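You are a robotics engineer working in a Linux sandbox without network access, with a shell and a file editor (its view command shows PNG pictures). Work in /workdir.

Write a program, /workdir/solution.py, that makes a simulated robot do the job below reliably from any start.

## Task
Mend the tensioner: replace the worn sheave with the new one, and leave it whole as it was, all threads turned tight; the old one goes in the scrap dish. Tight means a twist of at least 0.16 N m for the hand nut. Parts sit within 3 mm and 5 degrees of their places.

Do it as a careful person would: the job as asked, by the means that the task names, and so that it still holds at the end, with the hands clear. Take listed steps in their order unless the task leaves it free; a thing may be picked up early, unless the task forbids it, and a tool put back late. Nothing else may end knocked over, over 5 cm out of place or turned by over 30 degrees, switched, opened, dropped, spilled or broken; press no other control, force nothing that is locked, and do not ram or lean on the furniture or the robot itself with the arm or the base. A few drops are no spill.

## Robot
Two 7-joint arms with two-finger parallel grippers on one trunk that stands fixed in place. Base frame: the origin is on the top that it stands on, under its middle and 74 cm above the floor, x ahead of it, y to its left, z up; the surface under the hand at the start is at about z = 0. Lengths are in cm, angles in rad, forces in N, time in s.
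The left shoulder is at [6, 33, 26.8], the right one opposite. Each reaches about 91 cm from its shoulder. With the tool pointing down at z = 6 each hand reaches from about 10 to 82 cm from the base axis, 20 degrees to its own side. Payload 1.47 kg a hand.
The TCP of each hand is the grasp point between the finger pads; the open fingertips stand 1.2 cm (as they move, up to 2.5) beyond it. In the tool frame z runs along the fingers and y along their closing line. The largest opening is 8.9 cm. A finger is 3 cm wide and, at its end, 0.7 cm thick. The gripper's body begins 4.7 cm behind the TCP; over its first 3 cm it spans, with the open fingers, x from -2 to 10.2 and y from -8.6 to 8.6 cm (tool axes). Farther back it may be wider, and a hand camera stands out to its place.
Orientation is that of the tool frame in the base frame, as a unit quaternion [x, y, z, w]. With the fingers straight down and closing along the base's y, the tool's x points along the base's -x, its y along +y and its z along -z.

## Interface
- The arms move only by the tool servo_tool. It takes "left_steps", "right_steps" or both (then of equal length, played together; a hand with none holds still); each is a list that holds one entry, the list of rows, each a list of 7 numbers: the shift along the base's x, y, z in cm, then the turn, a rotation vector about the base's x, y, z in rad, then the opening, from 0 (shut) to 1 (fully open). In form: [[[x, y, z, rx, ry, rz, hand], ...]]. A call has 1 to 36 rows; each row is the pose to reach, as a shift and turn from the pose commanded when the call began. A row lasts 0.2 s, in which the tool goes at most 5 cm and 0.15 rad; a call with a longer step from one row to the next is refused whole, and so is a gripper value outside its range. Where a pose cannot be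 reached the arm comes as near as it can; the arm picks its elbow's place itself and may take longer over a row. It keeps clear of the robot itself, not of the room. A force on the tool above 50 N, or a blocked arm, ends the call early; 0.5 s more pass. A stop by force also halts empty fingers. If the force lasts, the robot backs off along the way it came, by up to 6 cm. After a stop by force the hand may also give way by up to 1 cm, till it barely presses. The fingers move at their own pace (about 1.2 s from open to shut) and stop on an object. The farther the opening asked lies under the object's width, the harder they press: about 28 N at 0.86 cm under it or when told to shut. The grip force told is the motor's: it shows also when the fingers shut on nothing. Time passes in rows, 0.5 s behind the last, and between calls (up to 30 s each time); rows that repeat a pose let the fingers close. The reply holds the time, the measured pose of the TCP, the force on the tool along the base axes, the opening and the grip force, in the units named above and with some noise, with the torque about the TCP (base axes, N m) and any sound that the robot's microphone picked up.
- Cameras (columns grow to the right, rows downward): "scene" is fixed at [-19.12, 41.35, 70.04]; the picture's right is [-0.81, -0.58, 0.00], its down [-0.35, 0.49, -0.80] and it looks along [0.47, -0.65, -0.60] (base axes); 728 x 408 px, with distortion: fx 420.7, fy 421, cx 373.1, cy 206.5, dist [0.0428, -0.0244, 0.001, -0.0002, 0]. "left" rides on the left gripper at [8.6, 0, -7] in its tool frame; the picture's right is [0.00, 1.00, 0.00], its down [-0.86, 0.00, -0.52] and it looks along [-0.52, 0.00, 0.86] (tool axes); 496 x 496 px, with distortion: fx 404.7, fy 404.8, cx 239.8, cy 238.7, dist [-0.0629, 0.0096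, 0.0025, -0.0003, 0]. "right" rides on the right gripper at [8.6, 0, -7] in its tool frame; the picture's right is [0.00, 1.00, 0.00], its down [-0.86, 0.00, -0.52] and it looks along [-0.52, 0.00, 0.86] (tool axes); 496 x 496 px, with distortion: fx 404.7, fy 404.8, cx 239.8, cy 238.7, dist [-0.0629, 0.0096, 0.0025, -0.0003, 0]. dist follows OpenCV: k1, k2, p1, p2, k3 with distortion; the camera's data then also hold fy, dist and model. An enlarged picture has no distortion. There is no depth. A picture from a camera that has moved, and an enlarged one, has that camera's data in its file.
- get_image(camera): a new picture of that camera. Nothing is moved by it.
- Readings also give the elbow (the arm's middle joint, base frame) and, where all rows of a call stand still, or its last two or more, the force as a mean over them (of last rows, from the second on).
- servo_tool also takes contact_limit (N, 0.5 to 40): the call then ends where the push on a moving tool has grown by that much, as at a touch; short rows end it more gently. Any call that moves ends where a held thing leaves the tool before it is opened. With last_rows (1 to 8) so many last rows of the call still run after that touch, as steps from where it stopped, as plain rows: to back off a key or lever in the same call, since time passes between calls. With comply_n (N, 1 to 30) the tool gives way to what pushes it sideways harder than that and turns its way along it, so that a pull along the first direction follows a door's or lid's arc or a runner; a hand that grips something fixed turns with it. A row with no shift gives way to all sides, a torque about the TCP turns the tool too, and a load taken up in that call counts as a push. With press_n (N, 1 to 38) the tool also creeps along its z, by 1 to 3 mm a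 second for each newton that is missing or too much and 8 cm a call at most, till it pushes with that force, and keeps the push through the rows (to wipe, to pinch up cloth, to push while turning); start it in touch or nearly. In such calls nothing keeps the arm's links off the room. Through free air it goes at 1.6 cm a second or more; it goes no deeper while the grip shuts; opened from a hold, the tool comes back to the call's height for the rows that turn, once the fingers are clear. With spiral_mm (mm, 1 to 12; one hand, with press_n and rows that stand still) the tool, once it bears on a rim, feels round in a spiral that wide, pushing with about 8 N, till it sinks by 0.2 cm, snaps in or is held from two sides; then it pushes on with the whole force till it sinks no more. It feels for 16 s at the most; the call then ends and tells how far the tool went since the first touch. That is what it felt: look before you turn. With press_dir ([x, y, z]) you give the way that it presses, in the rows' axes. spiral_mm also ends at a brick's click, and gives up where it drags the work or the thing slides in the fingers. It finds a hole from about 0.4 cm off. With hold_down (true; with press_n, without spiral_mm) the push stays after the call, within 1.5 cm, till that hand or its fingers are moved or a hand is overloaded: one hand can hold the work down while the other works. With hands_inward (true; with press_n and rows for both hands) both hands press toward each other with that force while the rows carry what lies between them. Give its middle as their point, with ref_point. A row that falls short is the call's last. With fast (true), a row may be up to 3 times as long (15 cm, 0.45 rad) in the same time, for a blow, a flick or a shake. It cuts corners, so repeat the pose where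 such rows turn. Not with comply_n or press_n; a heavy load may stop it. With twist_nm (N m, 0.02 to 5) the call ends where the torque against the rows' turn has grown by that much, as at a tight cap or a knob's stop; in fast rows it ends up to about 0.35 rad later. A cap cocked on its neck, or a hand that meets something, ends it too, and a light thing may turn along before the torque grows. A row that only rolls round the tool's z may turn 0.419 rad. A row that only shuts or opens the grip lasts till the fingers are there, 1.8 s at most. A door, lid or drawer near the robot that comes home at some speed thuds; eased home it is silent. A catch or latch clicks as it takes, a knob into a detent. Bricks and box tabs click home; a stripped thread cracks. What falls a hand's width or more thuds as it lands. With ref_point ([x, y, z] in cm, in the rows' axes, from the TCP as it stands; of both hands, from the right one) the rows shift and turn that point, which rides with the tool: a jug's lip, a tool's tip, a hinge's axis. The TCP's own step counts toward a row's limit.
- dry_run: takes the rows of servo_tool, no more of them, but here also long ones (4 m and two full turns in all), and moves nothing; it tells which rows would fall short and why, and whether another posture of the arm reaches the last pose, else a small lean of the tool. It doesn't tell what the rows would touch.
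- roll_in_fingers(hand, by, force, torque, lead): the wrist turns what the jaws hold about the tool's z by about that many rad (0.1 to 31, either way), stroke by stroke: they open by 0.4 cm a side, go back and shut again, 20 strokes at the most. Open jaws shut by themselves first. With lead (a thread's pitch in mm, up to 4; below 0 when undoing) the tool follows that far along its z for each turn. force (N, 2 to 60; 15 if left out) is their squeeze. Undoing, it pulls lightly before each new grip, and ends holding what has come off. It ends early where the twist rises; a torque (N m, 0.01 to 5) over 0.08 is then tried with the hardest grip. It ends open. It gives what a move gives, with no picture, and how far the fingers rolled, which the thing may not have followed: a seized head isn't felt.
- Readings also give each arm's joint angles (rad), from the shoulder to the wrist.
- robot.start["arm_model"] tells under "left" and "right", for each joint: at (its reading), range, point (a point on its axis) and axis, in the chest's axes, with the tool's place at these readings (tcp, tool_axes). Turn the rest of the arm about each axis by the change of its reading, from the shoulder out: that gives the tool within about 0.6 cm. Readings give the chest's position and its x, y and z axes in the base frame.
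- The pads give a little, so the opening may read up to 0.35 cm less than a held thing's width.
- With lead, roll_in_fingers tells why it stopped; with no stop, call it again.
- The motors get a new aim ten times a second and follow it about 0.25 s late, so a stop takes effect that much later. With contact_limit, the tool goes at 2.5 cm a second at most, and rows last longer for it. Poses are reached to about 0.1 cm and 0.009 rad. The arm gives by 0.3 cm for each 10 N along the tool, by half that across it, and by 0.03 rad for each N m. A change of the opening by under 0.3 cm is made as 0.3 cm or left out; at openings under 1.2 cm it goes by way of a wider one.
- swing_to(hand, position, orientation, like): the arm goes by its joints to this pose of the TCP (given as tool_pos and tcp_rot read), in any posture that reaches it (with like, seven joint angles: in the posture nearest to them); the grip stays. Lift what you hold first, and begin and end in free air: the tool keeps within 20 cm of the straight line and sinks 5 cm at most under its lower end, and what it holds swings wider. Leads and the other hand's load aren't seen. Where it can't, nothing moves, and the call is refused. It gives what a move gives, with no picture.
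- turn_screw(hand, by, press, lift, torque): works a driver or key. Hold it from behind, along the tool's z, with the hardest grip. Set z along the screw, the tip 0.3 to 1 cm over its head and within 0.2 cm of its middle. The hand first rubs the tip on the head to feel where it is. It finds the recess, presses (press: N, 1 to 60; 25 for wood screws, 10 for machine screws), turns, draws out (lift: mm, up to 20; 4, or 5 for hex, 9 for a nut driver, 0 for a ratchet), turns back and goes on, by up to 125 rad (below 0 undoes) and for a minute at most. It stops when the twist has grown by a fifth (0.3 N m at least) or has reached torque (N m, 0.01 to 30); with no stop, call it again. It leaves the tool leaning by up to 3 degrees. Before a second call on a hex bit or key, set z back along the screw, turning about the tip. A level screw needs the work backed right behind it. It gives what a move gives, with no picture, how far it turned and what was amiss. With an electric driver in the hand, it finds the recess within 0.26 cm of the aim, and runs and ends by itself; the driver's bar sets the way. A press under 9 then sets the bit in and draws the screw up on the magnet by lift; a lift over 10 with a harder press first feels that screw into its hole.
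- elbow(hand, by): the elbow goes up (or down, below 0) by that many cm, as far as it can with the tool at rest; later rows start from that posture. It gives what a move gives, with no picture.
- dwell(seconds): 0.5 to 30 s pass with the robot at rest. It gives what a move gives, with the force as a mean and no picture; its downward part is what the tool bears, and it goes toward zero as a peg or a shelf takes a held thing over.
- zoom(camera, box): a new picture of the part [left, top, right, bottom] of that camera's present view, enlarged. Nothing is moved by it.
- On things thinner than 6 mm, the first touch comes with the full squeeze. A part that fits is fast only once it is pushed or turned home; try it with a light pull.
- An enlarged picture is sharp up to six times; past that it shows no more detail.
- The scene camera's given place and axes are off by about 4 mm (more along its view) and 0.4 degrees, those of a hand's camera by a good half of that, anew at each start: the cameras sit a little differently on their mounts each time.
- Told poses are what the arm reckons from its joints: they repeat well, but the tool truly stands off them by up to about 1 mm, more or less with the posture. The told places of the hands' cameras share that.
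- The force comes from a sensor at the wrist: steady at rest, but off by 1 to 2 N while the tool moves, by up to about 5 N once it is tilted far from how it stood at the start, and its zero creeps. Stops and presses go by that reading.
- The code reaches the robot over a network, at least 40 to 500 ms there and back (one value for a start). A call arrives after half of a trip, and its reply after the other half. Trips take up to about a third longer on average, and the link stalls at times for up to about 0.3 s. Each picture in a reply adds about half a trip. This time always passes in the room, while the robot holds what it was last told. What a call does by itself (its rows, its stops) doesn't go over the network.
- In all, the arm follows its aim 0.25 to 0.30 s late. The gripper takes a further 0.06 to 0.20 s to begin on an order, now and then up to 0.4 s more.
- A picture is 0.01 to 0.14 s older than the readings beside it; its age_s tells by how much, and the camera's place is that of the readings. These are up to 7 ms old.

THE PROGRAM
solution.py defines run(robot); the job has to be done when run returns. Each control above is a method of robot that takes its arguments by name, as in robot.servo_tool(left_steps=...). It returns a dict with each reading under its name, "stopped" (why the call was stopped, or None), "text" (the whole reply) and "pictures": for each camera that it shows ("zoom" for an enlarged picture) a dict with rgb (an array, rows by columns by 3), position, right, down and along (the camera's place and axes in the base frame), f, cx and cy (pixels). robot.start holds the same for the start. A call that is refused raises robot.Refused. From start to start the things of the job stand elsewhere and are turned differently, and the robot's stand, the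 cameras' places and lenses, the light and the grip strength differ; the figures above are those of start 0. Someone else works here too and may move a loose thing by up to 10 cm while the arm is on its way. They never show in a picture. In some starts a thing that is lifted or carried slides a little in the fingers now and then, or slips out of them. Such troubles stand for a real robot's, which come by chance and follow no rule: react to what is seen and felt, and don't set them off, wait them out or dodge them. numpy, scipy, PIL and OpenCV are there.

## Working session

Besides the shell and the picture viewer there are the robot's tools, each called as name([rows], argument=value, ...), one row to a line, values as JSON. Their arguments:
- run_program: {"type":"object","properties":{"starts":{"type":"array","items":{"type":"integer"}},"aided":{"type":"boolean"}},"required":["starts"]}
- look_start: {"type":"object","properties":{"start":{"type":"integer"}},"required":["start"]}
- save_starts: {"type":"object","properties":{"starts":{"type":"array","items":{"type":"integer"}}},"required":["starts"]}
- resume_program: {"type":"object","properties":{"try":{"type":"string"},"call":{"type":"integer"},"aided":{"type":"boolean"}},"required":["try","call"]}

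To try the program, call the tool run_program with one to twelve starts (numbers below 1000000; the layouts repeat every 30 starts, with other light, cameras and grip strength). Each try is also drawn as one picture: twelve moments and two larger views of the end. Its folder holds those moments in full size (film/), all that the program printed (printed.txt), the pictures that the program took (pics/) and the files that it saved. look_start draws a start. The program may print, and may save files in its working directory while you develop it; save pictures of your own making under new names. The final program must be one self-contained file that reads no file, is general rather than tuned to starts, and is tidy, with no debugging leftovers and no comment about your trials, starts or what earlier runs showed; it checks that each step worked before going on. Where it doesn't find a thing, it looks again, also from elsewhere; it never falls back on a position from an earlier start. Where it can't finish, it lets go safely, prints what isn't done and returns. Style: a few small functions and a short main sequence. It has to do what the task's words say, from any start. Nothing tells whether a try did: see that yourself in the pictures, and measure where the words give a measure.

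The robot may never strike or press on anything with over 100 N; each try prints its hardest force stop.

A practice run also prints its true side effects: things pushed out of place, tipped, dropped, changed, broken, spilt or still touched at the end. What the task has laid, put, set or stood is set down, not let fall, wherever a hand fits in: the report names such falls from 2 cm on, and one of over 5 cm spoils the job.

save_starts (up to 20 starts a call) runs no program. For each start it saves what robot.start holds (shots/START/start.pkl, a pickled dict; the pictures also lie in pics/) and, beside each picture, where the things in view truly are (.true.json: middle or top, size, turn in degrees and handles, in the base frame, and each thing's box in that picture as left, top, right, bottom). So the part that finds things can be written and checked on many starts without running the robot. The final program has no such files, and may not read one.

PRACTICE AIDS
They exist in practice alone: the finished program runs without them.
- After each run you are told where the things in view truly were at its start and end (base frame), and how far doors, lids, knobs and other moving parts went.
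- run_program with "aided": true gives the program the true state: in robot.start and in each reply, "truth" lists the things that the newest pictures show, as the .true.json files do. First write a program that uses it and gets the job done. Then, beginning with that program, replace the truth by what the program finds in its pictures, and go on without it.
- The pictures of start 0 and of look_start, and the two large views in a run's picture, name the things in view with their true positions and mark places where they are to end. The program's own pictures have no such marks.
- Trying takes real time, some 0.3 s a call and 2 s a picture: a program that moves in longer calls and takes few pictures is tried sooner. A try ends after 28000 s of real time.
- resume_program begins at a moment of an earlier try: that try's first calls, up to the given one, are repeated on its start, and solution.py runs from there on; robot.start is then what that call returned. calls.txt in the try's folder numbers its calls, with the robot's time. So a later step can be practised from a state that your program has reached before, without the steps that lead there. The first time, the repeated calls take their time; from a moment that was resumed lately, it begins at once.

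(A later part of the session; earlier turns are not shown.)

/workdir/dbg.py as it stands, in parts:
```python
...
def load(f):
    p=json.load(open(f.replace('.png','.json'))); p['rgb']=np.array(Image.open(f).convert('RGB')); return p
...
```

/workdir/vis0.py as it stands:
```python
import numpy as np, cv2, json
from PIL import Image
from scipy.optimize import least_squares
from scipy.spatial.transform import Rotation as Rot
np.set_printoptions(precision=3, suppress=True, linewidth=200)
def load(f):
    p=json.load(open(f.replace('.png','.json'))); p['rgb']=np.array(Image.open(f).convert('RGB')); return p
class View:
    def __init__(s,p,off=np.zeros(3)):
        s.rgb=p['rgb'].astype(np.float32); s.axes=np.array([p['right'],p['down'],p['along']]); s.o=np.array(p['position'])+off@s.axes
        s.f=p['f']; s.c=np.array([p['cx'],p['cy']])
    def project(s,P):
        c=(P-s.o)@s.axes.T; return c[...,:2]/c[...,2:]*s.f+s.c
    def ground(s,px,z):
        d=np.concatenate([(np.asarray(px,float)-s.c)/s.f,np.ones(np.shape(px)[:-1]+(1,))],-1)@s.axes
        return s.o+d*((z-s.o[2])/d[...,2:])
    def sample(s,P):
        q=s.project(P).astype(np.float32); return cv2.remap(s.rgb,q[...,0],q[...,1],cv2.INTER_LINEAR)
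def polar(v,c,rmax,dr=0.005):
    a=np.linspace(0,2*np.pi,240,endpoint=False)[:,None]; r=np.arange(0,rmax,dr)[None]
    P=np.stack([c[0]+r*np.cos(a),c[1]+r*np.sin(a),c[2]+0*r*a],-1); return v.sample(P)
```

```bash
cd /workdir && cat src/e_job.py src/z_dev.py
```

```text
# ---------------------------------------------------------------- getting ready

LOOKOUT = 42.5


def panorama(hand):
    """Pictures all round from where the hand is, taken by turning its wrist."""
    here, pictures = at_height(hand.point, LOOKOUT), []
    hand.go(here)
    for turn in np.copysign(1, hand.turn()) * np.linspace(2.7, -2.7, 8):
        hand.swing(here, turn, 0.0)
        pictures.append(hand.picture(WHOLE))
    hand.swing(here, 0.0, 0.0)
    if hand.table_colour is None:
        hand.table_colour = np.median([picture["rgb"][:200:4, ::4] for picture in pictures], (0, 1, 2))
    return [View(picture, hand.table_colour, hand.mount_error) for picture in pictures]


def survey(hands):
    views = [view for hand in hands for view in panorama(hand)]
    bench = Bench(views)
    for hand in hands:
        if bench.missing:
            hand.swing(at_height(hand.shoulder, LOOKOUT) + [42, 0, 0], 0.0, 0.0)
            views += panorama(hand)
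            bench = Bench(views)
    if bench.missing:
        raise Stuck("can't find the " + ", nor the ".join(bench.missing))
    return bench


def retire(hand, bench):
    """Takes a hand up and out to its own side, as far as the table was seen to be free there."""
    places = at_height(hand.shoulder, LOOKOUT) + 29 * heading(hand.sign * np.linspace(0, 1.4, 8))
    free = [place for place, room in zip(places, read(bench.room, places)) if room > 7]
    hand.travel(bench, free[-1] if free else places[0], 0.0, 0.0)


def spots(bench, kind, hand):
    """The places on the bare table with room for such a part, with the hand's turn at each and a merit."""
    places = GRID[::3, ::3].reshape(-1, 3)
    room = np.min([read(bench.room, places)] + [span(places - part.place) - part.kind.radius for part in bench.loose], 0)
    places = places[room > max(kind.radius + 1.5, 4.0)]
    turns, _, merit = hand.best_turns(bench, places + kind.grip * UP, kind.tilt, hand.usual_turn + np.linspace(-0.8, 0.8, 5))
    awkward = np.maximum(np.abs(span(places - hand.shoulder) - 52) - 11, 0)
    return places, turns, merit - 0.12 * awkward - 0.02 * span(places - bench.axle)


def choose_worker(hands, bench):
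    """The hand that works best at the axle, leaning away from the guard post, and has room to lay parts."""
    merits = []
    for hand in hands:
        turns = wrap(bench.post + np.pi + np.linspace(-1.15, 1.15, 24) - hand.inward(bench.axle))
        ease = hand.ease(bench, np.tile(at_height(bench.axle, 6), (len(turns), 1)), turns, LEAN)
        merit = np.minimum(ease, 1.5) - 2 * np.abs(np.abs(turns) - 0.45)
        hand.usual_turn = turns[merit.argmax()]
        room = np.sort(spots(bench, SHEAVE, hand)[2])[-150:].mean()
        merits.append(merit.max() + room - 0.12 * abs(span(bench.axle - hand.shoulder) - 52))
        LOG("worker", hand.side, hand.usual_turn, merit.max(), room, merits[-1])
    return hands[np.argmax(merits)]


def calibrate(hand, bench):
    """Looks at the cap from three sides: what turns with the hand is its camera's error, the rest is the axle."""
    cap, over = at_height(bench.axle, STACK[-1][1]), at_height(bench.axle, HIGH)
    hand.travel(bench, over, -2.0, 0.0)
    terms, found = [], []
    for turn in (-2.0, 0.0, 2.0):
        hand.swing(over, turn, 0.0)
        view = hand.look()
        pose, match = view.fit(CAP.outline, view.search(CAP.outline, np.r_[cap, 0, 0, 0], 2.0), (0, 1))
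        if match < 0.5:
            raise Stuck("can't make out the cap")
        terms.append(np.hstack([np.eye(2), -hand.rotation.as_matrix()[:2, :2]]))
        found.append(pose[:2])
    solved = np.linalg.lstsq(np.vstack(terms), np.concatenate(found), rcond=None)[0]
    LOG("calibrate", solved, np.vstack(terms) @ solved - np.concatenate(found))
    bench.axle = at_height(solved, 0.0)
    hand.mount_error = view.axes @ hand.rotation.apply([*solved[2:], 0])


def free_spot(bench, kind, hand, taker=None):
    """The best place and turn to lay such a part; with a taker, one at which that hand can get it too."""
    places, turns, merit = spots(bench, kind, hand)
    if taker:
        merit = np.minimum(merit, taker.best_turns(bench, places + kind.grip * UP, kind.tilt)[2])
    best = merit.argmax()
    LOG("spot", kind.name, places[best], turns[best], merit[best])
    return places[best], turns[best]


# ---------------------------------------------------------------- handling parts

def measure(hand, part, place, reach=1.0, free=(0, 1)):
    """A part's pose near this place by a close look, or None if it isn't there."""
    view, outline = hand.look(), part.kind.outline
    free = (*free, 5) if part.kind is LINK else free
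    pose, match = view.fit(outline, view.search(outline, np.r_[place, 0, 0, part.yaw], reach), free)
    LOG("measure", part.kind.name, pose, round(match, 2), "off", pose[:3] - place, view=view, item=(outline, pose))
    if part.kind is SHEAVE and match > 0.4:
        web = view.sample(view.rgb, (pose[:3] + 0.9 * UP + 4.05 * heading(np.linspace(0, 6.28, 48)))[None])
        LOG("colour", np.nanpercentile(web[0], 70, axis=0))
        part.worn = np.nanpercentile(web[..., 0], 70) < 1.45
    return pose if match > 0.4 else None


def grasp(hand, part):
    """Comes down from just over a part and shuts on it."""
    grip = part.place + part.kind.grip * UP
    hand.go(grip + 1.0 * UP, step=0.5, contact_limit=5)
    hand.go(grip, step=0.15, contact_limit=4)
    LOG("grasp", hand.point - grip, hand.force, hand.reply["stopped"])
    if hand.point[2] < grip[2] + 0.3:
        hand.set_opening(part.kind.width - 1.2)
    LOG("shut", hand.width, hand.point - grip, hand.force)
    if not hand.holds(part.kind):
        let_go(hand, part)
        raise Retry(f"the fingers missed the {part.kind.name}")
    hand.grip = hand.point[2] - part.place[2]


def let_go(hand, part):
    hand.set_opening(part.kind.width + 1.2)
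    hand.rise(3.0, 1.0)


def unscrew(hand):
    centre, square = hand.point, attitude(hand.azimuth, 0.0)
    for _ in range(6):
        hand.reply = hand.robot.roll_in_fingers(hand=hand.side, by=-4 * np.pi, force=40, lead=-PITCH_MM)
        LOG("unscrew", hand.point, hand.width)
        if hand.holds(NUT):
            hand.opening = NUT.width - 1.2
            return
        hand.opening = hand.width
        hand.go(at_height(centre, hand.point[2]), square)
    raise Stuck("the nut doesn't come off")


def take_off(hand, bench, part):
    """Lifts the topmost part off the axle."""
    kind = part.kind
    azimuth = bench.post + np.pi if kind is LINK else hand.inward(bench.axle) + hand.usual_turn
    over = part.place + (kind.grip + 2.5) * UP
    hand.opening = kind.width + 1.2
    hand.travel(bench, over, wrap(azimuth - hand.inward(over)), kind.tilt)
    hand.go(over, attitude(azimuth, kind.tilt), step=1.0, contact_limit=6)
    pose = measure(hand, part, part.place)
    if pose is None:
        raise Stuck(f"can't make out the {kind.name} on the axle")
    part.place, part.yaw = pose[:3], pose[5]
    if kind is LINK:
        bench.post = part.yaw
        part.place = part.seat = at_height(bench.axle, part.place[2]) + POST_GAP / 2 * heading(bench.post)
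        hand.go(at_height(part.place, over[2]), attitude(bench.post + np.pi, 0.0))
    elif kind is SHEAVE:
        bench.hubs.append(part.place)
    else:
        part.seat = part.place
    grasp(hand, part)
    if kind is NUT:
        unscrew(hand)
    if kind is CAP:
        hand.rise(2.0, 0.1)
    hand.rise(STUD_TOP + kind.grip + 0.6 - hand.point[2], 0.3, contact_limit=15)
    LOG("lifted", hand.point, hand.force, hand.width, hand.reply["stopped"])
    if hand.reply["stopped"] or not hand.holds(kind):
        raise Stuck(f"the {kind.name} doesn't come off")
    bench.top = part.seat[2]


def take_up(hand, bench, part, tilt):
    """Picks a part up from the table."""
    kind = part.kind
    over = part.place + (kind.grip + 3.0) * UP
    turn = hand.best_turn(bench, part.place + kind.grip * UP, tilt)[0]
    if kind is LINK:
        turn = wrap(part.yaw + np.pi - hand.inward(over))
    hand.opening = kind.width + 1.6
    hand.travel(bench, over, turn, tilt)
    hand.go(over, attitude(hand.inward(over) + turn, tilt), step=2.0)
    pose = measure(hand, part, part.place, 2.0)
    if pose is None:
        raise Stuck(f"can't find the {kind.name}")
    part.place, part.yaw = pose[:3], pose[5]
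    if kind is LINK:
        hand.go(at_height(part.place, over[2]), attitude(part.yaw + np.pi, 0.0))
    grasp(hand, part)
    bench.loose.remove(part)


def lay_down(hand, bench, part, place, turn):
    """Sets the held part down at this place."""
    grip = place + part.kind.grip * UP
    hand.travel(bench, grip, turn, hand.tilt)
    hand.go(grip + 3.5 * UP, attitude(hand.inward(place) + turn, hand.tilt), step=2.0)
    hand.go(grip + 0.9 * UP, step=0.5, contact_limit=4)
    if not hand.reply["stopped"]:
        hand.go(grip - 0.5 * UP, step=0.08, contact_limit=2)
    LOG("laid", hand.point - grip, hand.force, hand.width, hand.reply["stopped"])
    part.place, part.yaw = at_height(hand.point, place[2]), hand.azimuth + np.pi
    let_go(hand, part)
    bench.loose.append(part)


def park(hand, bench, part, taker=None):
    lay_down(hand, bench, part, *free_spot(bench, part.kind, hand, taker))


def scrap(hand, helper, bench, part):
    """Puts the held sheave in the dish, by way of the table and the other hand if that is out of reach."""
    floor = at_height(bench.dish, DISH_FLOOR)
    turn, ease, _ = hand.best_turn(bench, floor + SHEAVE.grip * UP, LEAN)
    LOG("dish ease", turn, ease)
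    if ease > 1:
        return lay_down(hand, bench, part, floor, turn)
    park(hand, bench, part, helper)
    retire(hand, bench)
    take_up(helper, bench, part, LEAN)
    lay_down(helper, bench, part, floor, helper.best_turn(bench, floor + SHEAVE.grip * UP, LEAN)[0])
    retire(helper, bench)


def put_on(hand, bench, part):
    """Lowers the held part over the axle to its seat."""
    kind, seat = part.kind, part.seat
    if kind.tilt:
        seat = at_height(np.median(bench.hubs, 0), seat[2])
    azimuth = bench.post + np.pi if kind is LINK else hand.inward(bench.axle) + hand.usual_turn
    over = at_height(seat, STUD_TOP + 0.8 + hand.grip)
    hand.travel(bench, over, wrap(azimuth - hand.inward(over)), kind.tilt)
    hand.go(over, attitude(azimuth, kind.tilt), step=1.0)
    part.yaw = hand.azimuth + np.pi
    pose = measure(hand, part, hand.point - hand.grip * UP, 0.6, (0, 1, 2, 3, 4) if kind is SHEAVE else (0, 1))
    if pose is None:
        raise Stuck(f"can't make out the {kind.name} in the hand")
    offset = at_height(hand.point - pose[:3], hand.grip)
    rotation = Rotation.from_rotvec(wrap(bench.post - pose[5]) * UP * (kind is LINK)) * hand.rotation
    for z, step in ((STUD_TOP + 0.3, 0.2), (STUD_TOP - 0.6, 0.1), (STUD_TOP - kind.height, 0.2), (SHOULDER_TOP + 0.3, 0.3),
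                    (SHOULDER_TOP - 0.6, 0.08), (seat[2] + 0.5, 0.3), (seat[2] - 0.4, 0.08)):
        if seat[2] - 0.5 < z < hand.point[2] - hand.grip - 0.05:
            stopped = hand.go(at_height(seat, z) + offset, rotation, step, contact_limit=8 if z > seat[2] else 4)
            LOG("lower", z, hand.point - offset - at_height(seat, 0), hand.force, stopped)
            if stopped:
                break
            if z == STUD_TOP - kind.height:
                measure(hand, part, hand.point - offset, 0.3)
    measure(hand, part, hand.point - offset, 0.3)
    if kind is NUT:
        for _ in range(6):
            hand.reply = hand.robot.roll_in_fingers(hand=hand.side, by=4 * np.pi, force=30, lead=PITCH_MM, torque=0.25)
            LOG("screw", hand.point - offset, hand.width)
            hand.opening = hand.width
            if hand.reply["stopped"]:
                break
            hand.go(at_height(seat + offset, hand.point[2]), rotation)
    if kind is CAP:
        for _ in range(12):
            hand.rise(-0.15, 0.1)
            LOG("press", hand.point - offset, hand.force)
            if hand.force[2] > 30:
                break
    let_go(hand, part)
    bench.top = seat[2] + kind.height
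    hand.rise(max(HIGH - hand.point[2], 0.1), 1.0)


def mend(hands, bench):
    spare = Part(SHEAVE, bench.spare)
    bench.loose.append(spare)
    hand = choose_worker(hands, bench)
    helper = hands[hand is hands[0]]
    bench.hubs = []
    retire(helper, bench)
    calibrate(hand, bench)
    stripped = []
    for kind, z in reversed(STACK):
        seat = at_height(bench.axle, z) + (kind is LINK) * POST_GAP / 2 * heading(bench.post)
        part = Part(kind, seat, seat, bench.post)
        take_off(hand, bench, part)
        if part.worn:
            break
        park(hand, bench, part)
        stripped.append(part)
    scrap(hand, helper, bench, part)
    spare.seat = part.seat
    for part in [spare, *reversed(stripped)]:
        take_up(hand, bench, part, part.kind.tilt)
        put_on(hand, bench, part)
    retire(hand, bench)


def run(robot):
    hands = [Hand(robot, "left"), Hand(robot, "right")]
    try:
        mend(hands, survey(hands))
    except Stuck as trouble:
        print("Not done:", trouble)


# ======== development only
import pickle, os, time, traceback, json
from PIL import Image
np.set_printoptions(precision=2, suppress=True, linewidth=220)
_DEV = {'n': 0, 'ims': [], 'f': None, 'clock': 0}
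def LOG(*a, view=None, item=None):
    a = [round(float(x), 2) if isinstance(x, (float, np.floating)) else (x[:70] if isinstance(x, str) else x) for x in a]
    print(f"[{_DEV['n']} {_DEV['clock']:.0f}s]", *a, file=_DEV['f'], flush=True)
    if view is not None:
        im = (view.rgb * 110).clip(0, 255).astype(np.uint8); size = 260
        q = view.project(view.trace(*item)[0]); c = (q.min(0) + q.max(0)) / 2; h = max(np.ptp(q, axis=0).max() * .7, 20)
        k = size / (2 * h); M = np.array([[k, 0, size / 2 - k * c[0]], [0, k, size / 2 - k * c[1]]])
        im = cv2.warpAffine(im, M, (size, size), flags=cv2.INTER_CUBIC)
        for x in q:
            x = M @ np.r_[x, 1]
            if np.abs(x).max() < 1e4: cv2.circle(im, (int(x[0] * 16), int(x[1] * 16)), 14, (0, 255, 0), -1, cv2.LINE_AA, 4)
        cv2.putText(im, f"{_DEV['n']} {a[1]} {a[3]}", (3, 14), 0, .45, (255, 255, 255), 1)
        _DEV['ims'].append(im)
class _Tape:
    """records replies; replays those of an earlier try up to a call"""
    def __init__(s, robot, tape=None):
        s.robot, s.Refused, s.old, s.tape = robot, robot.Refused, tape or [], []
        s.start = s.old[0] if s.old else robot.start
        s.tape.append(s.pack(s.start))
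    def pack(s, r):
        r = dict(r); r['pictures'] = {k: {**p, 'rgb': p['rgb'] if p['rgb'].ndim == 1 else cv2.imencode('.png', p['rgb'])[1].ravel()} for k, p in r.get('pictures', {}).items()}
        return r
    def __getattr__(s, name):
        def call(**k):
            _DEV['n'] += 1
            if _DEV['n'] < len(s.old):
                r = dict(s.old[_DEV['n']]); assert r['_name'] == name, (name, r['_name'], _DEV['n'])
                r['pictures'] = {a: {**p, 'rgb': cv2.imdecode(p['rgb'], 1)} for a, p in r['pictures'].items()}
            else:
                r = getattr(s.robot, name)(**k); r['_name'] = name; r['_args'] = k
            s.tape.append(s.pack(r)); _DEV['clock'] = r.get('clock', _DEV['clock'])
            odd = [l for l in r['text'].split('\n') if not l.startswith(('left_', 'right_', 'chest', 'clock')) and 'allow a turn' not in l and 'as much as was asked' not in l]
            if odd and name != 'zoom': print(f"[{_DEV['n']}]   >>", ' | '.join(odd)[:260], file=_DEV['f'], flush=True)
            return r
        return call
_run = run
def run(robot):
    _DEV['f'] = open('log.txt', 'w')
    old = None
    if REPLAY: old = pickle.load(open(f'/workdir/{REPLAY[0]}/tape.pkl', 'rb'))[:REPLAY[1] + 1]
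    t = _Tape(robot, old)
    try: _run(t)
    except Exception: traceback.print_exc(file=_DEV['f']); print('CRASH', traceback.format_exc()[-300:])
    _DEV['f'].flush()
    pickle.dump(t.tape, open('tape.pkl', 'wb'))
    ims = _DEV['ims']
    if ims:
        while len(ims) % 7: ims.append(ims[0] * 0)
        Image.fromarray(np.vstack([np.hstack(ims[i:i + 7]) for i in range(0, len(ims), 7)])).save('fits.png')
```

```bash
cd /workdir && ls runs/ runs/015_start17 && tail -n 90 runs/015_start17/log.txt | cut -c1-260
```

```text
runs/:
003_start4
004_start0
005_start0
006_start17
007_start17
008_start17
009_start17
010_start17
011_start17
012_start0
012_start1
012_start12
012_start13
012_start14
012_start22
012_start25
012_start3
012_start5
012_start6
012_start7
012_start9
013_start0
014_start17
015_start17

runs/015_start17:
calls.txt
film
film.png
fits.png
log.txt
pics
printed.txt
solution.py
tape.pkl
[252 742s] colour [1.89 1.16 0.58]
[253 744s] lower 12.3 [-0.01 -0.08 12.27] [ 0.4 -0.9 -0.6] None
[254 747s] lower 11.4 [-0.01  0.02 11.45] [ 0.6 -0.9 -0.6] None
[255 750s] lower 8.1 [ 0.04 -0.    8.08] [ 0.4 -0.7 -0.5] None
[256 752s] lower 7.2 [ 0.01 -0.    7.59] [ 0.4 -0.5  0.9] stopped in row 11 (left hand): the force on the tool changed by as muc
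[257 752s] measure sheave [ 28.02 -14.93   7.59   0.     0.    -0.73] 0.69 off [-0.   -0.03  0.  ]
[257 752s] colour [1.76 1.03 0.52]
[260 757s] travel left [46.56 22.56 30.5 ] 0.4 [-2.2 -2.2 -0.8  3.2  7.2] [ 0.14 -0.15  1.02  2.4  -0.5   0.29  0.9 ]
[264 766s] measure spacer [46.46 22.51  0.    0.    0.    0.15] 0.81 off [-0.1  -0.05  0.  ]
[266 769s] grasp [ 0.   -0.03  0.02] [ 0.2 -0.7  0. ] None
[267 771s] shut 2.2 [ 0.01 -0.03  0.02] [ 0.2 -0.9  0.1]
[267 771s] travel left [ 28.02 -14.9   30.5 ] 0.41 [-2.15 -2.15 -0.8   3.2   5.93] [-1.58 -0.64  1.93  2.81 -0.42 -0.48  1.16]
[271 780s] measure spacer [ 28.15 -14.87  16.22   0.     0.    -0.73] 0.9 off [ 0.04 -0.04  0.  ]
[272 782s] lower 15.7 [-0.    0.02 15.69] [ 0.5 -0.6 -0.2] None
[273 784s] lower 14.8 [-0.02 -0.05 14.83] [ 0.6 -0.6  0.1] None
[274 785s] lower 14.5 [ 0.04 -0.01 14.54] [ 0.5 -0.8 -0.1] None
[275 785s] measure spacer [ 28.04 -14.9   14.54   0.     0.    -0.73] 0.81 off [-0.01  0.01  0.  ]
[276 788s] lower 12.3 [-0.02  0.03 12.21] [ 0.4 -0.5 -0.1] None
[277 790s] lower 11.4 [-0.04 -0.02 11.46] [ 0.7 -0.6  0. ] None
[278 792s] lower 9.9 [ 0.02 -0.05  9.91] [ 0.6 -0.4 -0.1] None
[279 795s] lower 9.0 [ 0.06 -0.02  9.35] [ 0.6 -0.5  1. ] stopped in row 11 (left hand): the force on the tool changed by as muc
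[280 795s] measure spacer [ 28.05 -14.94   9.35   0.     0.    -0.73] 0.68 off [-0.03 -0.01  0.  ]
[283 800s] travel left [36.01  1.56 18.5 ] 0.8 [3.8  5.54 5.54 6.46 6.46] [ 0.15 -0.15  1.01  2.39 -0.47  0.31  0.87]
[286 804s] measure sheave [36.    1.53  0.    0.    0.    0.01] 0.92 off [-0.01 -0.04  0.  ]
[286 804s] colour [1.72 0.97 0.46]
[288 807s] grasp [ 0.03 -0.03  0.02] [ 0.4 -0.5 -0.1] None
[289 808s] shut 3.41 [ 0.03 -0.04  0.03] [ 0.2 -0.3 -0.2]
[289 808s] travel left [ 28.02 -14.9   18.5 ] 0.41 [3.8  5.78 5.78 5.93 5.93] [-0.9  -0.59  1.89  2.64 -0.5  -0.    1.62]
[293 813s] measure sheave [ 27.95 -14.86  16.24   0.     0.01  -0.73] 0.83 off [-0.01 -0.01 -0.01]
[293 813s] colour [2.   1.24 0.62]
[294 815s] lower 15.7 [ 0.07 -0.01 15.68] [ 0.6 -0.5 -0.5] None
[295 817s] lower 14.8 [ 0.02  0.02 14.78] [ 0.6 -0.7 -0.6] None
[296 819s] lower 13.6 [-0.05 -0.06 13.59] [ 0.6 -0.5 -0.8] None
[297 819s] measure sheave [ 27.96 -14.94  13.59   0.     0.    -0.73] 0.83 off [-0.    0.02  0.  ]
[297 819s] colour [1.86 1.15 0.57]
[298 820s] lower 12.3 [-0.01  0.01 12.3 ] [ 0.6 -0.6 -0.5] None
[299 824s] lower 11.4 [-0.02  0.01 11.43] [ 0.8 -0.6 -0.7] None
[300 825s] lower 10.8 [ 0.01 -0.01 10.76] [ 0.3 -0.9 -0.8] None
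[301 827s] lower 9.9 [ 0.01 -0.03 10.27] [ 0.9 -0.6  0.4] stopped in row 10 (left hand): the force on the tool changed by as muc
[302 827s] measure sheave [ 28.02 -14.93  10.27   0.     0.    -0.73] 0.74 off [-0.01  0.    0.  ]
[302 827s] colour [1.83 1.09 0.55]
[305 832s] travel left [ 25.58 -31.51  18.5 ] 0.41 [ 1.67  0.33 -1.22 -2.98 -4.92] [ 0.14 -0.15  1.02  2.39 -0.49  0.3   0.89]
[308 836s] measure link [ 25.66 -31.5    0.     0.     0.    -0.87] 0.78 off [0.08 0.01 0.  ]
[311 840s] grasp [-0.06 -0.08  0.  ] [ 0.4 -0.3 -0.2] None
[312 841s] shut 2.79 [-0.03 -0.09  0.13] [0.4 0.3 0.8]
[312 841s] travel left [ 30.85 -14.96  18.5 ] 1.1 [ 0.81  1.64  0.06 -1.73 -3.71] [ 0.84  1.12  0.79  1.14 -0.77  1.16  0.74]
[316 847s] measure link [ 30.75 -15.04  16.25   0.     0.     0.  ] 0.88 off [-0.05 -0.07  0.  ]
[317 848s] lower 15.7 [ 0.01 -0.06 15.74] [ 0.2 -0.4 -0.6] None
[318 851s] lower 14.8 [ 0.06 -0.01 14.76] [ 0.1 -0.5 -0.3] None
[319 852s] lower 14.6 [-0.03  0.04 14.64] [ 0.4 -0.5 -0.2] None
[320 852s] measure link [ 30.8  -14.9   14.64   0.     0.     0.  ] 0.91 off [-0.02  0.02  0.  ]
[321 854s] lower 12.3 [-0.   -0.04 12.23] [ 0.2 -0.4 -0.6] None
[322 856s] lower 11.7 [-0.01 -0.07 12.13] [0.1 0.  0.8] stopped in row 6 (left hand): the force on the tool changed by as much
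[323 856s] measure link [ 30.82 -14.96  12.13   0.     0.     0.  ] 0.8 off [-0.02  0.07  0.  ]
[326 860s] travel left [ 13.5  -12.03  18.5 ] 0.2 [2.11 2.71 2.71 2.71 2.71] [ 0.28  0.38  0.94  1.77 -0.35  1.16  1.33]
[329 865s] measure nut [ 13.54 -12.12   0.     0.     0.    -1.4 ] 0.67 off [ 0.04 -0.09  0.  ]
[331 869s] grasp [0.05 0.   0.05] [ 0.2 -0.5  0.2] None
[332 870s] shut 3.35 [0.05 0.01 0.05] [ 0.1 -0.2  0.2]
[332 870s] travel left [ 27.94 -14.87  18.5 ] 0.41 [3.23 4.34 4.34 4.34 4.34] [ 0.5   0.51  0.9   2.25 -0.67  0.67  0.67]
[336 875s] measure nut [ 27.83 -14.69  16.15   0.     0.    -0.72] 0.92 off [-0.16  0.12  0.  ]
[337 876s] lower 15.7 [-0.07 -0.01 15.77] [ 0.1 -0.2  0. ] None
[338 879s] lower 14.8 [-0.03 -0.02 15.06] [-1.   2.6  6.5] None
[339 880s] lower 14.0 [-0.03  0.01 15.  ] [-0.1  0.2 -0.2] stopped in row 4 (left hand): the force on the tool changed by as much
[340 880s] measure nut [ 27.91 -14.86  15.     0.     0.    -0.72] 0.92 off [0.01 0.01 0.  ]
[341]   >> fingers rolled: 3.84 | strokes: 2 | stopped: the grip shut on nothing
[341 902s] screw [ 27.86 -14.88  14.77] 0.0
[344 906s] travel left [28.53  1.5  18.5 ] 0.4 [ 3.37  5.24  8.15 10.1   8.44] [ 0.23  0.37  1.04  1.83 -0.34  1.15 -0.04]
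[347 911s] measure cap [28.56  1.44  0.    0.    0.   -0.54] 1.0 off [ 0.03 -0.05  0.  ]
[349 914s] grasp [-0.06 -0.    0.03] [ 0.2 -0.6  0.3] None
[350 916s] shut 1.6 [-0.06  0.01  0.03] [ 0.4 -0.4  0.4]
[350 916s] travel left [ 28.03 -14.97  18.5 ] 0.41 [2.93 4.82 7.98 9.57 7.21] [-0.03  0.25  0.93  2.53 -0.42  0.5   0.71]
[354 920s] measure cap [ 28.01 -14.96  16.23   0.     0.    -0.73] 0.92 off [ 0.02 -0.01  0.  ]
[355 922s] lower 15.7 [ 0.03  0.06 15.63] [ 0.2 -0.2 -0.1] None
[356 924s] lower 14.8 [ 0.07 -0.04 15.14] [-0.2  1.8  6.3] None
[357 925s] lower 15.0 [ 0.08 -0.06 15.14] [0.6 2.1 8. ] None
[358 926s] lower 14.1 [-0.   -0.02 15.14] [ 0.6 -0.3  1. ] stopped in row 4 (left hand): the force on the tool changed by as much
[359 926s] measure cap [ 28.01 -15.01  15.14   0.     0.    -0.73] 0.94 off [-0.02 -0.01  0.  ]
[360 927s] press [ 28.03 -15.01  15.14] [0.4 0.  2.7]
[361 928s] press [ 28.04 -15.05  15.13] [-0.1  1.9  6.6]
[362 929s] press [ 28.   -15.06  15.13] [0.8 2.  8.3]
[363 930s] press [ 28.   -15.07  15.13] [ 0.4  4.  12.3]
[364 931s] press [ 28.   -15.11  15.13] [ 0.2  4.6 14. ]
[365 932s] press [ 28.   -15.11  15.13] [-0.7  5.2 17.7]
[366 933s] press [ 28.   -15.12  15.13] [-0.9  6.3 19.7]
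[367 934s] press [ 28.02 -15.11  15.1 ] [-1.3  7.5 23.3]
[368 935s] press [ 28.05 -15.16  15.02] [-1.   7.7 23.5]
[369 936s] press [ 28.1  -15.2   14.87] [-0.1  7.1 23.6]
[370 937s] press [ 28.09 -15.21  14.72] [ 0.4  6.4 23.7]
[371 938s] press [ 28.08 -15.2   14.72] [-0.4  8.4 26.7]
[374 942s] travel left [34.42 38.76 42.5 ] 0.0 [ 2.71 -0.15 -3.13 -6.21 -9.37] [ 0.17  0.41  1.12  1.83 -0.41  1.16  0.7 ]
```

View /workdir/runs/015_start17/fits.png

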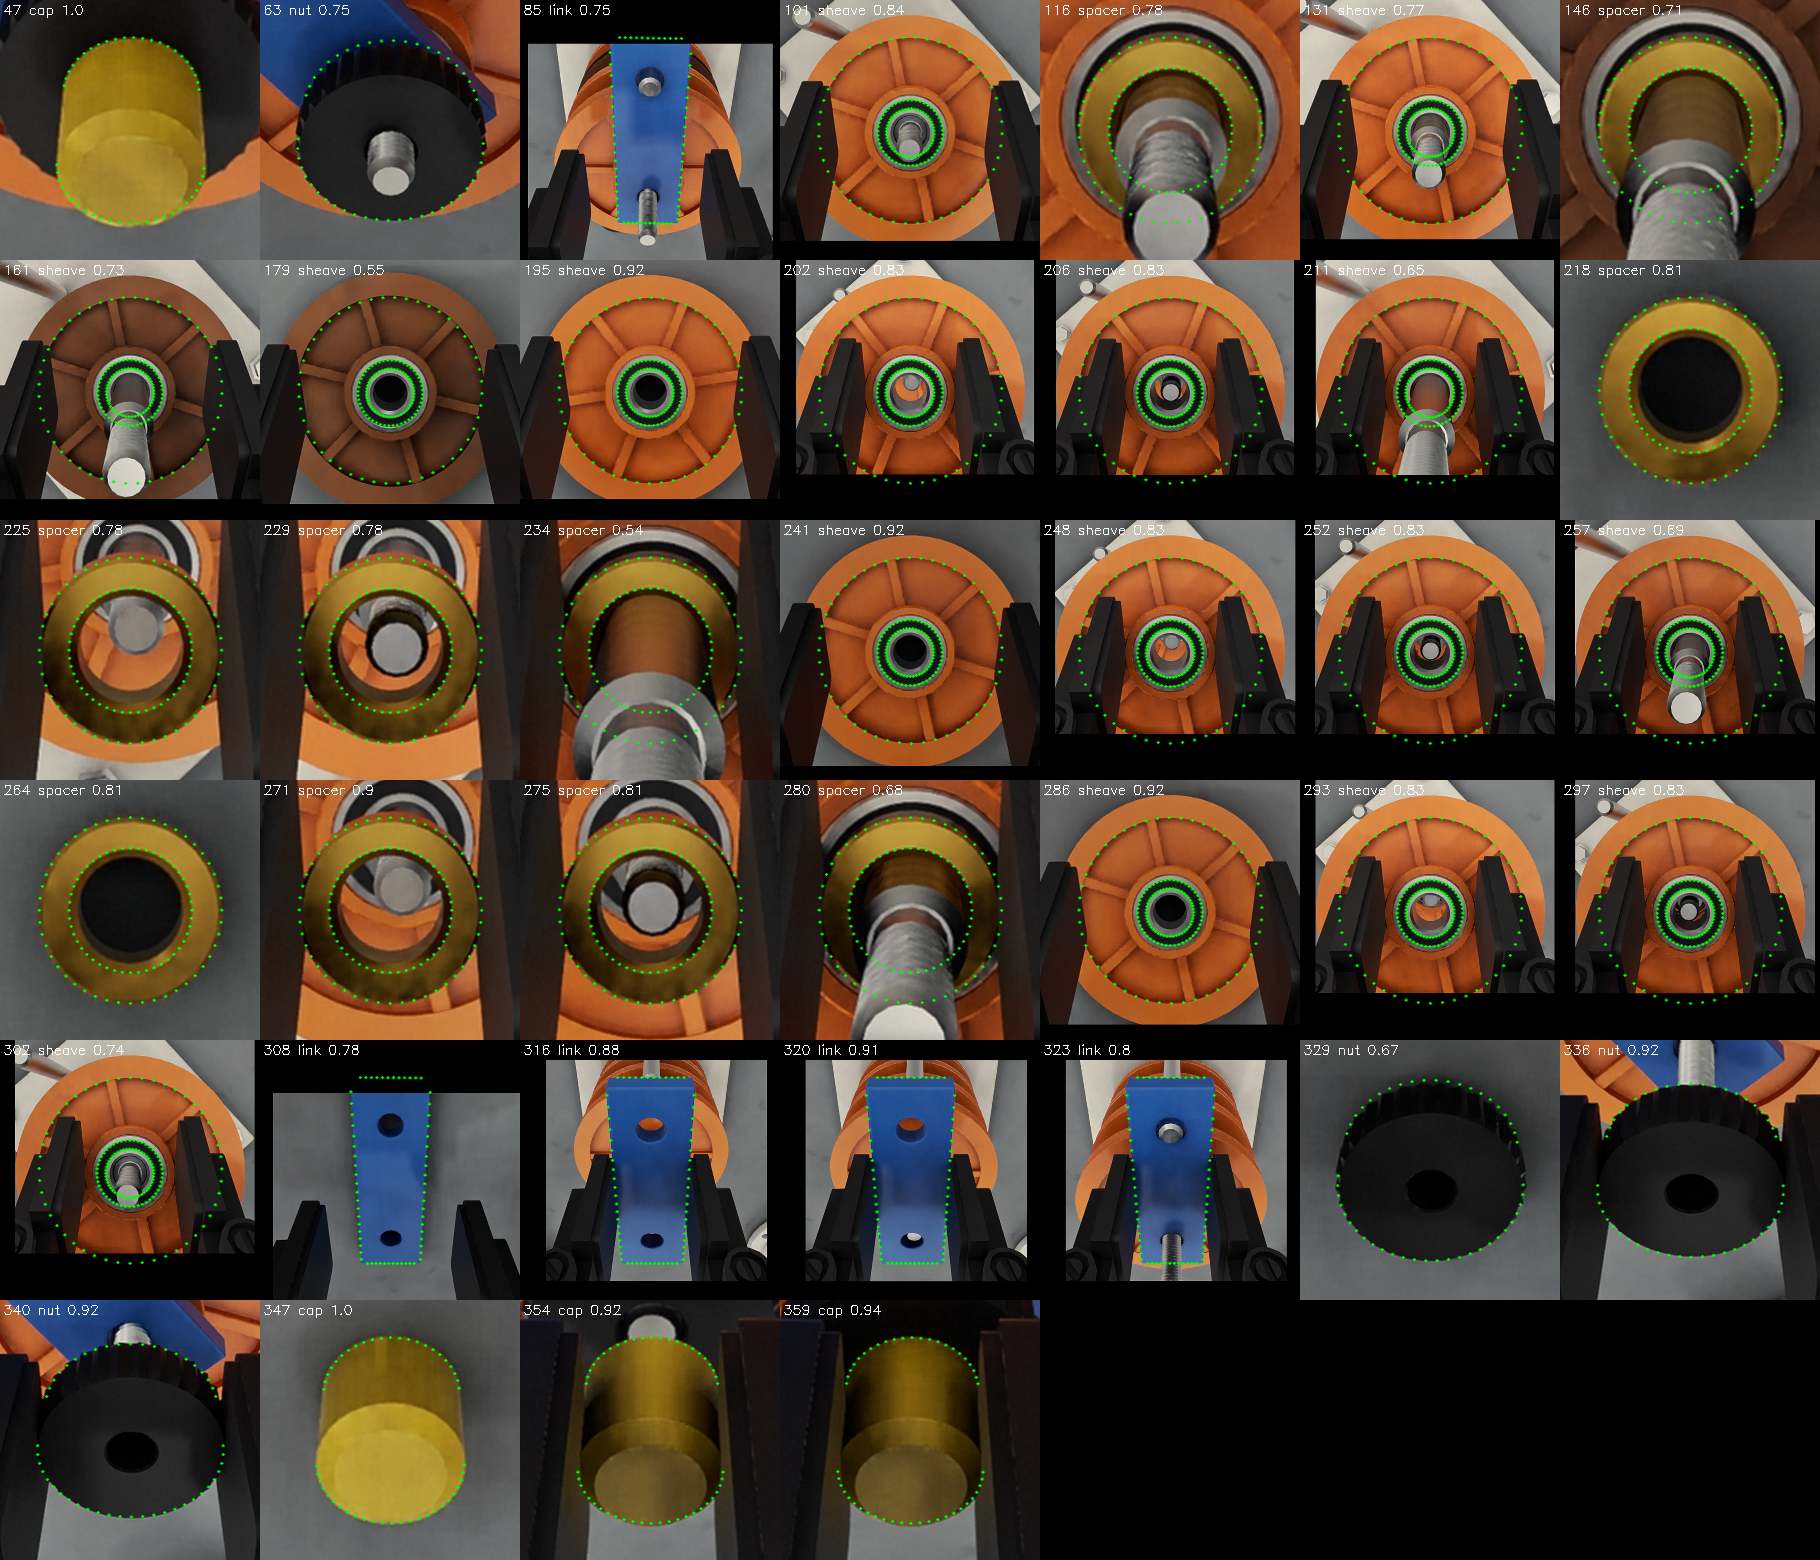

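```bash
cd /workdir && cat dbg.py off.py && ls runs/015_start17/pics | head -50 && tail -n 50 runs/015_start17/calls.txt | cut -c1-200 && cat runs/015_start17/printed.txt | tail -30 && sed -n 1,75p runs/015_start17/log.txt | cut -c1-220
```

```text
import numpy as np, cv2, json
from PIL import Image
np.set_printoptions(precision=3, suppress=True, linewidth=200)
def load(f):
    p=json.load(open(f.replace('.png','.json'))); p['rgb']=np.array(Image.open(f).convert('RGB')); return p
def overlay(v, items, size=330, text=''):
    """crop round the first item with the outlines drawn"""
    im=(v.rgb*110).clip(0,255).astype(np.uint8)
    q=v.project(v.trace(*items[0])[0]); c=(q.min(0)+q.max(0))/2; h=max(np.ptp(q,axis=0).max()*.62,20)
    k=size/(2*h); M=np.array([[k,0,size/2-k*c[0]],[0,k,size/2-k*c[1]]])
    im=cv2.warpAffine(im,M,(size,size),flags=cv2.INTER_CUBIC)
    for o,p in items:
        for x in v.project(v.trace(o,p)[0]):
            x=M@np.r_[x,1]
            if np.abs(x).max()<1e4: cv2.circle(im,(int(x[0]*16),int(x[1]*16)),16,(0,255,0),-1,cv2.LINE_AA,4)
    cv2.putText(im,text,(3,14),0,.45,(255,255,255),1)
    return im
def sheet(ims,out,cols=5):
    ims=list(ims)
    while len(ims)%cols: ims.append(ims[0]*0)
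    Image.fromarray(np.vstack([np.hstack(ims[i:i+cols]) for i in range(0,len(ims),cols)])).save(out)
import glob, json, numpy as np
from vis0 import load
def truth(n):
    out={}
    for f in glob.glob(f'shots/{n%30}/pics/*.true.json'):
        for t in json.load(open(f))['things']:
            k=t['name']
            if k=='line sheave': k+=str(round(t['centre'][2]))
            out[k]=t
    return out
def pano(n):
    fs=sorted(glob.glob(f'runs/012_start{n}/pics/*zoom.png'))
    return [load(f) for f in fs]
STARTS=[0,1,3,4,5,6,7,9,12,13,14,22,25]
STARTS=[s for s in STARTS if glob.glob(f'runs/012_start{s}')]
107_zoom.json
107_zoom.png
125_zoom.json
125_zoom.png
141_zoom.json
141_zoom.png
158_zoom.json
158_zoom.png
175_zoom.json
175_zoom.png
191_zoom.json
191_zoom.png
211_zoom.json
211_zoom.png
228_zoom.json
228_zoom.png
235_zoom.json
235_zoom.png
240_zoom.json
240_zoom.png
245_zoom.json
245_zoom.png
252_zoom.json
252_zoom.png
260_zoom.json
260_zoom.png
264_zoom.json
264_zoom.png
269_zoom.json
269_zoom.png
277_zoom.json
277_zoom.png
284_zoom.json
284_zoom.png
288_zoom.json
288_zoom.png
293_zoom.json
293_zoom.png
301_zoom.json
301_zoom.png
308_zoom.json
308_zoom.png
312_zoom.json
312_zoom.png
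317_zoom.json
317_zoom.png
324_zoom.json
324_zoom.png
331_zoom.json
331_zoom.png
327 862.7 s servo_tool
328 865.0 s servo_tool
329 865.1 s zoom
330 866.5 s servo_tool
331 868.6 s servo_tool
332 870.0 s servo_tool
333 872.0 s servo_tool
334 873.8 s servo_tool
335 874.9 s servo_tool
336 875.0 s zoom
337 876.2 s servo_tool
338 878.8 s servo_tool
339 880.1 s servo_tool
340 880.1 s zoom
341 902.4 s roll_in_fingers
342 904.0 s servo_tool
343 905.3 s servo_tool
344 906.1 s servo_tool
345 908.5 s servo_tool
346 910.8 s servo_tool
347 910.8 s zoom
348 912.5 s servo_tool
349 914.4 s servo_tool
350 915.8 s servo_tool
351 917.8 s servo_tool
352 919.5 s servo_tool
353 920.5 s servo_tool
354 920.6 s zoom
355 921.8 s servo_tool
356 924.2 s servo_tool
357 924.9 s servo_tool
358 926.3 s servo_tool
359 926.3 s zoom
360 927.3 s servo_tool
361 928.3 s servo_tool
362 929.3 s servo_tool
363 930.2 s servo_tool
364 931.2 s servo_tool
365 932.2 s servo_tool
366 933.2 s servo_tool
367 934.1 s servo_tool
368 935.1 s servo_tool
369 936.1 s servo_tool
370 937.0 s servo_tool
371 938.0 s servo_tool
372 939.7 s servo_tool
373 941.0 s servo_tool
374 942.0 s servo_tool
375 944.4 s servo_tool
376 949.7 s servo_tool
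[36 49s] worker left 0.41 1.42 1.89 3.22
[36 49s] worker right -1.22 -0.12 2.15 -0.8
[36 49s] travel right [ 10.93 -61.58  42.5 ] 0.0 [15.27 12.66  8.99  5.28  1.53] [ 0.24 -0.59 -0.12  1.92 -0.07  1.81  0.09]
[37 54s] travel left [ 28.  -15.   26.5] -2.0 [-2.2  -1.32  1.13  3.11  6.82] [ 0.85  0.21  0.02  1.13 -0.01  1.8   0.  ]
[44 69s] calibrate [ 28.05 -14.97  -0.11   0.2 ] [ 0.01 -0.02 -0.02  0.    0.01  0.02]
[44 69s] travel left [ 28.05 -14.97  18.5 ] 0.41 [3.18 5.01 8.11 9.57 7.2 ] [ 1.25  0.21 -0.12  1.83  0.03  1.1   1.97]
[47 74s] measure cap [ 28.03 -14.97  14.5    0.     0.     0.02] 1.0 off [-0.02 -0.01  0.  ]
[49 77s] grasp [ 0.03  0.07 -0.05] [0.  0.  0.1] None
[50 78s] shut 1.6 [-0.01  0.04 -0.05] [-0.8 -1.1  0.4]
[51]   >> heard: pop
[52 84s] lifted [ 28.04 -14.98  16.39] [ 0.1 -0.1  0.1] 1.6 None
[52 84s] spot cap [28.5  1.5  0. ] 0.41 2.4
[52 84s] travel left [28.5  1.5 18.5] 0.41 [ 2.91  4.81  7.97 11.01  8.58] [ 1.09  0.23  0.06  1.88 -0.01  1.04  0.42]
[57 94s] laid [ 0.03 -0.   -0.02] [-0.1  0.   0.5] 1.6 stopped in row 15 (left hand): the force on the tool changed by as muc
[59 97s] travel left [ 28.05 -14.97  18.5 ] 0.41 [2.91 4.81 7.97 9.57 7.2 ] [ 0.99  0.05 -0.03  2.54 -0.01  0.55  0.42]
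[63 102s] measure nut [ 27.94 -14.87  13.     0.     0.     0.02] 0.75 off [-0.11  0.09  0.  ]
[65 106s] grasp [-0.02  0.06 -0.02] [ 0.1 -0.3  0.3] None
[66 107s] shut 3.41 [-0.04  0.04 -0.02] [-0.5 -0.7  0.4]
[67]   >> fingers rolled: -12.566 | strokes: 7
[67 180s] unscrew [ 28.04 -14.96  13.53] 5.08
[69]   >> fingers rolled: -12.566 | strokes: 6
[69 248s] unscrew [ 28.   -14.94  13.83] 5.08
[71]   >> fingers rolled: -12.566 | strokes: 6
[71 316s] unscrew [ 28.03 -14.97  14.17] 5.08
[73]   >> fingers rolled: -2.269 | strokes: 2 | stopped: it has come off its thread and is still held
[73 325s] unscrew [ 28.04 -15.1   14.74] 3.41
[74 329s] lifted [ 28.03 -15.09  16.27] [ 0.1 -0.4 -0.3] 3.41 None
[74 329s] spot nut [ 13.5 -12.    0. ] 0.01 2.16
[74 329s] travel left [ 13.5 -12.   18.5] 0.01 [2.7 2.7 2.7 2.7 2.7] [ 0.95  0.23  0.2   1.87 -0.05  1.04  2.72]
[79 343s] laid [-0.   -0.03  0.21] [ 0.1 -0.5  0.6] 3.41 stopped in row 12 (left hand): the force on the tool changed by as muc
[81 345s] travel left [ 30.85 -14.91  18.5 ] 1.11 [0.77 3.4  3.78 3.78 3.78] [ 0.96  0.26  0.45  2.29 -0.19  0.63  0.15]
[85 352s] measure link [ 30.71 -15.    12.1    0.     0.     0.  ] 0.75 off [-0.14 -0.09  0.  ]
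[88 357s] grasp [-0.02  0.04  0.08] [-0.1 -0.4  0.2] None
[89 358s] shut 2.79 [-0.02  0.03  0.08] [ 0.  -0.4  0.4]
[90 361s] lifted [ 30.77 -14.95  16.13] [-0.2 -0.4 -0.5] 2.79 None
[90 361s] spot link [ 25.5 -31.5   0. ] 0.41 2.14
[90 361s] travel left [ 25.5 -31.5  18.5] 0.41 [ 0.97  0.37 -1.19 -2.94 -4.89] [ 0.82  0.28  0.3   1.82 -0.09  1.05  1.16]
[95 371s] laid [ 0.08 -0.01  0.37] [-0.1  0.   0.6] 2.79 stopped in row 11 (left hand): the force on the tool changed by as muc
[97 374s] travel left [ 28.05 -14.97  18.5 ] 0.41 [ 3.85  3.89  2.28  0.46 -1.55] [ 1.04  0.93  0.38  1.19 -0.34  1.08  0.57]
[101 380s] measure sheave [ 28.  -14.9  10.3   0.    0.    0. ] 0.84 off [-0.05  0.06  0.  ]
[101 380s] colour [1.82 1.1  0.54]
[103 384s] grasp [ 0.05  0.04 -0.01] [ 0.6 -0.4  0.3] None
[104 385s] shut 3.41 [ 0.04  0.03 -0.  ] [ 0.3 -0.7  0.6]
[105 390s] lifted [ 28.02 -14.94  17.02] [ 0.3 -0.6 -0.7] 3.41 None
[105 390s] spot sheave [36.   1.5  0. ] 0.81 2.39
[105 390s] travel left [36.   1.5 18.5] 0.81 [3.8  5.54 5.55 6.48 6.48] [ 0.82 -0.04  0.33  2.38 -0.78  0.32  1.12]
[110 400s] laid [0.01 0.06 0.04] [ 0.4 -0.4  0.5] 3.41 stopped in row 13 (left hand): the force on the tool changed by as muc
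[112 402s] travel left [ 28.05 -14.97  18.5 ] 0.41 [3.8  5.82 5.82 5.95 5.95] [ 0.54  0.09  0.4   2.54 -1.38  0.53  2.17]
[116 409s] measure spacer [ 28.04 -14.93   9.4    0.     0.     0.  ] 0.78 off [-0.01  0.04  0.  ]
[118 413s] grasp [ 0.02 -0.03  0.03] [ 0.3 -0.4  0.2] None
[119 414s] shut 2.2 [ 0.01 -0.03  0.04] [ 0.3 -0.4  0.4]
[120 419s] lifted [ 28.   -14.97  16.19] [ 0.7 -0.3 -0.1] 2.2 None
[120 419s] spot spacer [46.5 22.5  0. ] 0.41 2.16
[120 419s] travel left [46.5 22.5 30.5] 0.41 [-2.2 -2.2 -0.8  3.2  7.2] [ 0.73 -0.03  0.42  2.38 -0.85  0.3   1.18]
[125 433s] laid [0.06 0.06 0.05] [ 0.1 -0.7  0.2] 2.2 stopped in row 13 (left hand): the force on the tool changed by as muc
[127 435s] travel left [ 28.05 -14.97  30.5 ] 0.41 [-2.05 -2.05 -0.8   3.2   5.95] [-0.11  0.06  0.34  2.6  -1.99  0.26  2.3 ]
[131 450s] measure sheave [ 28.02 -14.89   7.6    0.     0.     0.  ] 0.77 off [-0.03  0.08  0.  ]
[131 450s] colour [1.96 1.17 0.57]
[133 453s] grasp [-0.04 -0.02  0.04] [ 0.3 -0.5  0.2] None
[134 454s] shut 3.41 [-0.05 -0.02  0.04] [ 0.3 -0.6  0.4]
[135 460s] lifted [ 27.97 -14.85  16.96] [ 0.4 -0.5 -0.7] 3.41 None
[135 460s] spot sheave [51.  28.5  0. ] 0.41 2.02
[135 460s] travel left [51.  28.5 30.5] 0.41 [-3.5 -2.2 -0.8  3.2  7.2] [ 0.65 -0.05  0.5   2.39 -0.78  0.31  1.12]
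[140 475s] laid [-0.02 -0.04  0.05] [ 0.1 -0.5  0.5] 3.41 stopped in row 15 (left hand): the force on the tool changed by as muc
[142 477s] travel left [ 28.05 -14.97  30.5 ] 0.41 [-3.5  -2.2  -0.8   3.2   5.95] [-0.1   0.11  0.16  2.51 -1.85  0.24  2.16]
[146 493s] measure spacer [ 28.04 -14.92   6.7    0.     0.     0.  ] 0.71 off [-0.01  0.05  0.  ]
[148 496s] grasp [ 0.    0.03 -0.08] [ 0.6 -0.5  0.3] None
[149 497s] shut 2.2 [-0.02 -0.    0.02] [ 0.6 -0.6  1.5]
[150 504s] lifted [ 28.03 -14.88  16.08] [ 0.3 -0.5 -0.3] 2.2 None
[150 504s] spot spacer [60.  34.5  0. ] 0.41 1.82
[150 504s] travel left [60.  34.5 30.5] 0.41 [-3.5 -2.2 -0.8  3.2  7.2] [ 0.57 -0.03  0.57  2.38 -0.83  0.3   1.17]
[155 519s] laid [-0.03  0.02  0.04] [ 0.3 -0.7  0.2] 2.2 stopped in row 13 (left hand): the force on the tool changed by as muc
[157 521s] travel left [ 28.05 -14.97  30.5 ] 0.41 [-3.5  -2.2  -0.8   3.2   5.95] [ 0.13  0.35 -0.21  2.23 -1.63  0.16  1.98]
[161 538s] measure sheave [ 28.02 -14.9    4.9    0.     0.     0.  ] 0.73 off [-0.03  0.06  0.  ]
[161 538s] colour [1.08 0.65 0.43]
```

```bash
cd /workdir && cat > tp.py <<'EOF'
import pickle, cv2, numpy as np
from PIL import Image
def tape(run):
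    return pickle.load(open(f'runs/{run}/tape.pkl','rb'))
def pic(t,n,key='zoom'):
    p=dict(t[n]['pictures'][key]); p['rgb']=cv2.imdecode(p['rgb'],1); return p
EOF
python3 - <<'EOF'
from tp import *
t=tape('015_start17')
ims=[]
for n in (63,329,336,340):
    p=pic(t,n); im=p['rgb']; print(im.shape)
    im=(255*(im/255.)**0.5).astype(np.uint8)
    ims.append(im)
Image.fromarray(np.vstack([np.hstack(ims[:2]),np.hstack(ims[2:])])).save('tmp/n.png')
print(t[341]['text'])
print(t[67]['text'])
EOF
```

```text
(496, 496, 3)
(496, 496, 3)
(496, 496, 3)
(496, 496, 3)
clock: 902.4
left_tool_pos: [28.03, -15.0, 17.59]
left_tcp_rot: [0.757, -0.653, -0.001, 0.002]
left_contact_force: [0.3, -0.2, 0.2]
left_mean force: [0.28, -0.28, 0.2]
left_wrist_torque: [0.04, 0.04, -0.01]
left_gripper_width: 0.0
left_grip_force: 22.9
left_joint angles: [0.25, 0.415, 1.007, 1.876, -0.394, 1.068, -0.01]
left_elbow: [18.89, 25.14, 52.49]
right_tool_pos: [10.9, -61.69, 44.97]
right_tcp_rot: [0.764, -0.645, 0.0, 0.003]
right_contact_force: [-0.1, 0.9, 0.0]
right_mean force: [-0.05, 0.87, 0.01]
right_wrist_torque: [-0.14, -0.03, 0.01]
right_gripper_width: 4.64
right_grip_force: 0.1
right_joint angles: [0.848, -1.342, -0.429, 1.716, -0.866, 2.58, 1.365]
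right_elbow: [-10.5, -54.98, 38.11]
chest position: [0.02, 0.01, 26.81]
chest axes: [[1.0, 0.0, 0.0], [0.0, 1.0, 0.0], [0.0, 0.0, 1.0]]
fingers rolled: 3.84
strokes: 2
stopped: the grip shut on nothing
clock: 180.4
left_tool_pos: [28.02, -14.93, 16.05]
left_tcp_rot: [0.931, -0.364, 0.006, 0.005]
left_contact_force: [-0.1, 0.0, 0.2]
left_mean force: [-0.15, -0.07, 0.23]
left_wrist_torque: [0.0, -0.01, 0.0]
left_gripper_width: 5.08
left_grip_force: 0.0
left_joint angles: [0.805, 0.264, 0.361, 1.934, -0.115, 0.948, 0.476]
left_elbow: [13.2, 22.79, 53.8]
right_tool_pos: [10.93, -61.51, 45.05]
right_tcp_rot: [0.765, -0.644, 0.001, 0.003]
right_contact_force: [0.0, 0.1, 0.2]
right_mean force: [-0.09, 0.07, 0.21]
right_wrist_torque: [-0.01, -0.01, -0.01]
right_gripper_width: 8.88
right_grip_force: 0.1
right_joint angles: [-0.363, -0.719, -0.543, 1.864, -0.374, 1.897, 0.485]
right_elbow: [-9.9, -29.9, 51.82]
chest position: [0.02, 0.01, 26.81]
chest axes: [[1.0, 0.0, 0.0], [0.0, 1.0, 0.0], [0.0, 0.0, 1.0]]
fingers rolled: -12.566
strokes: 7
```

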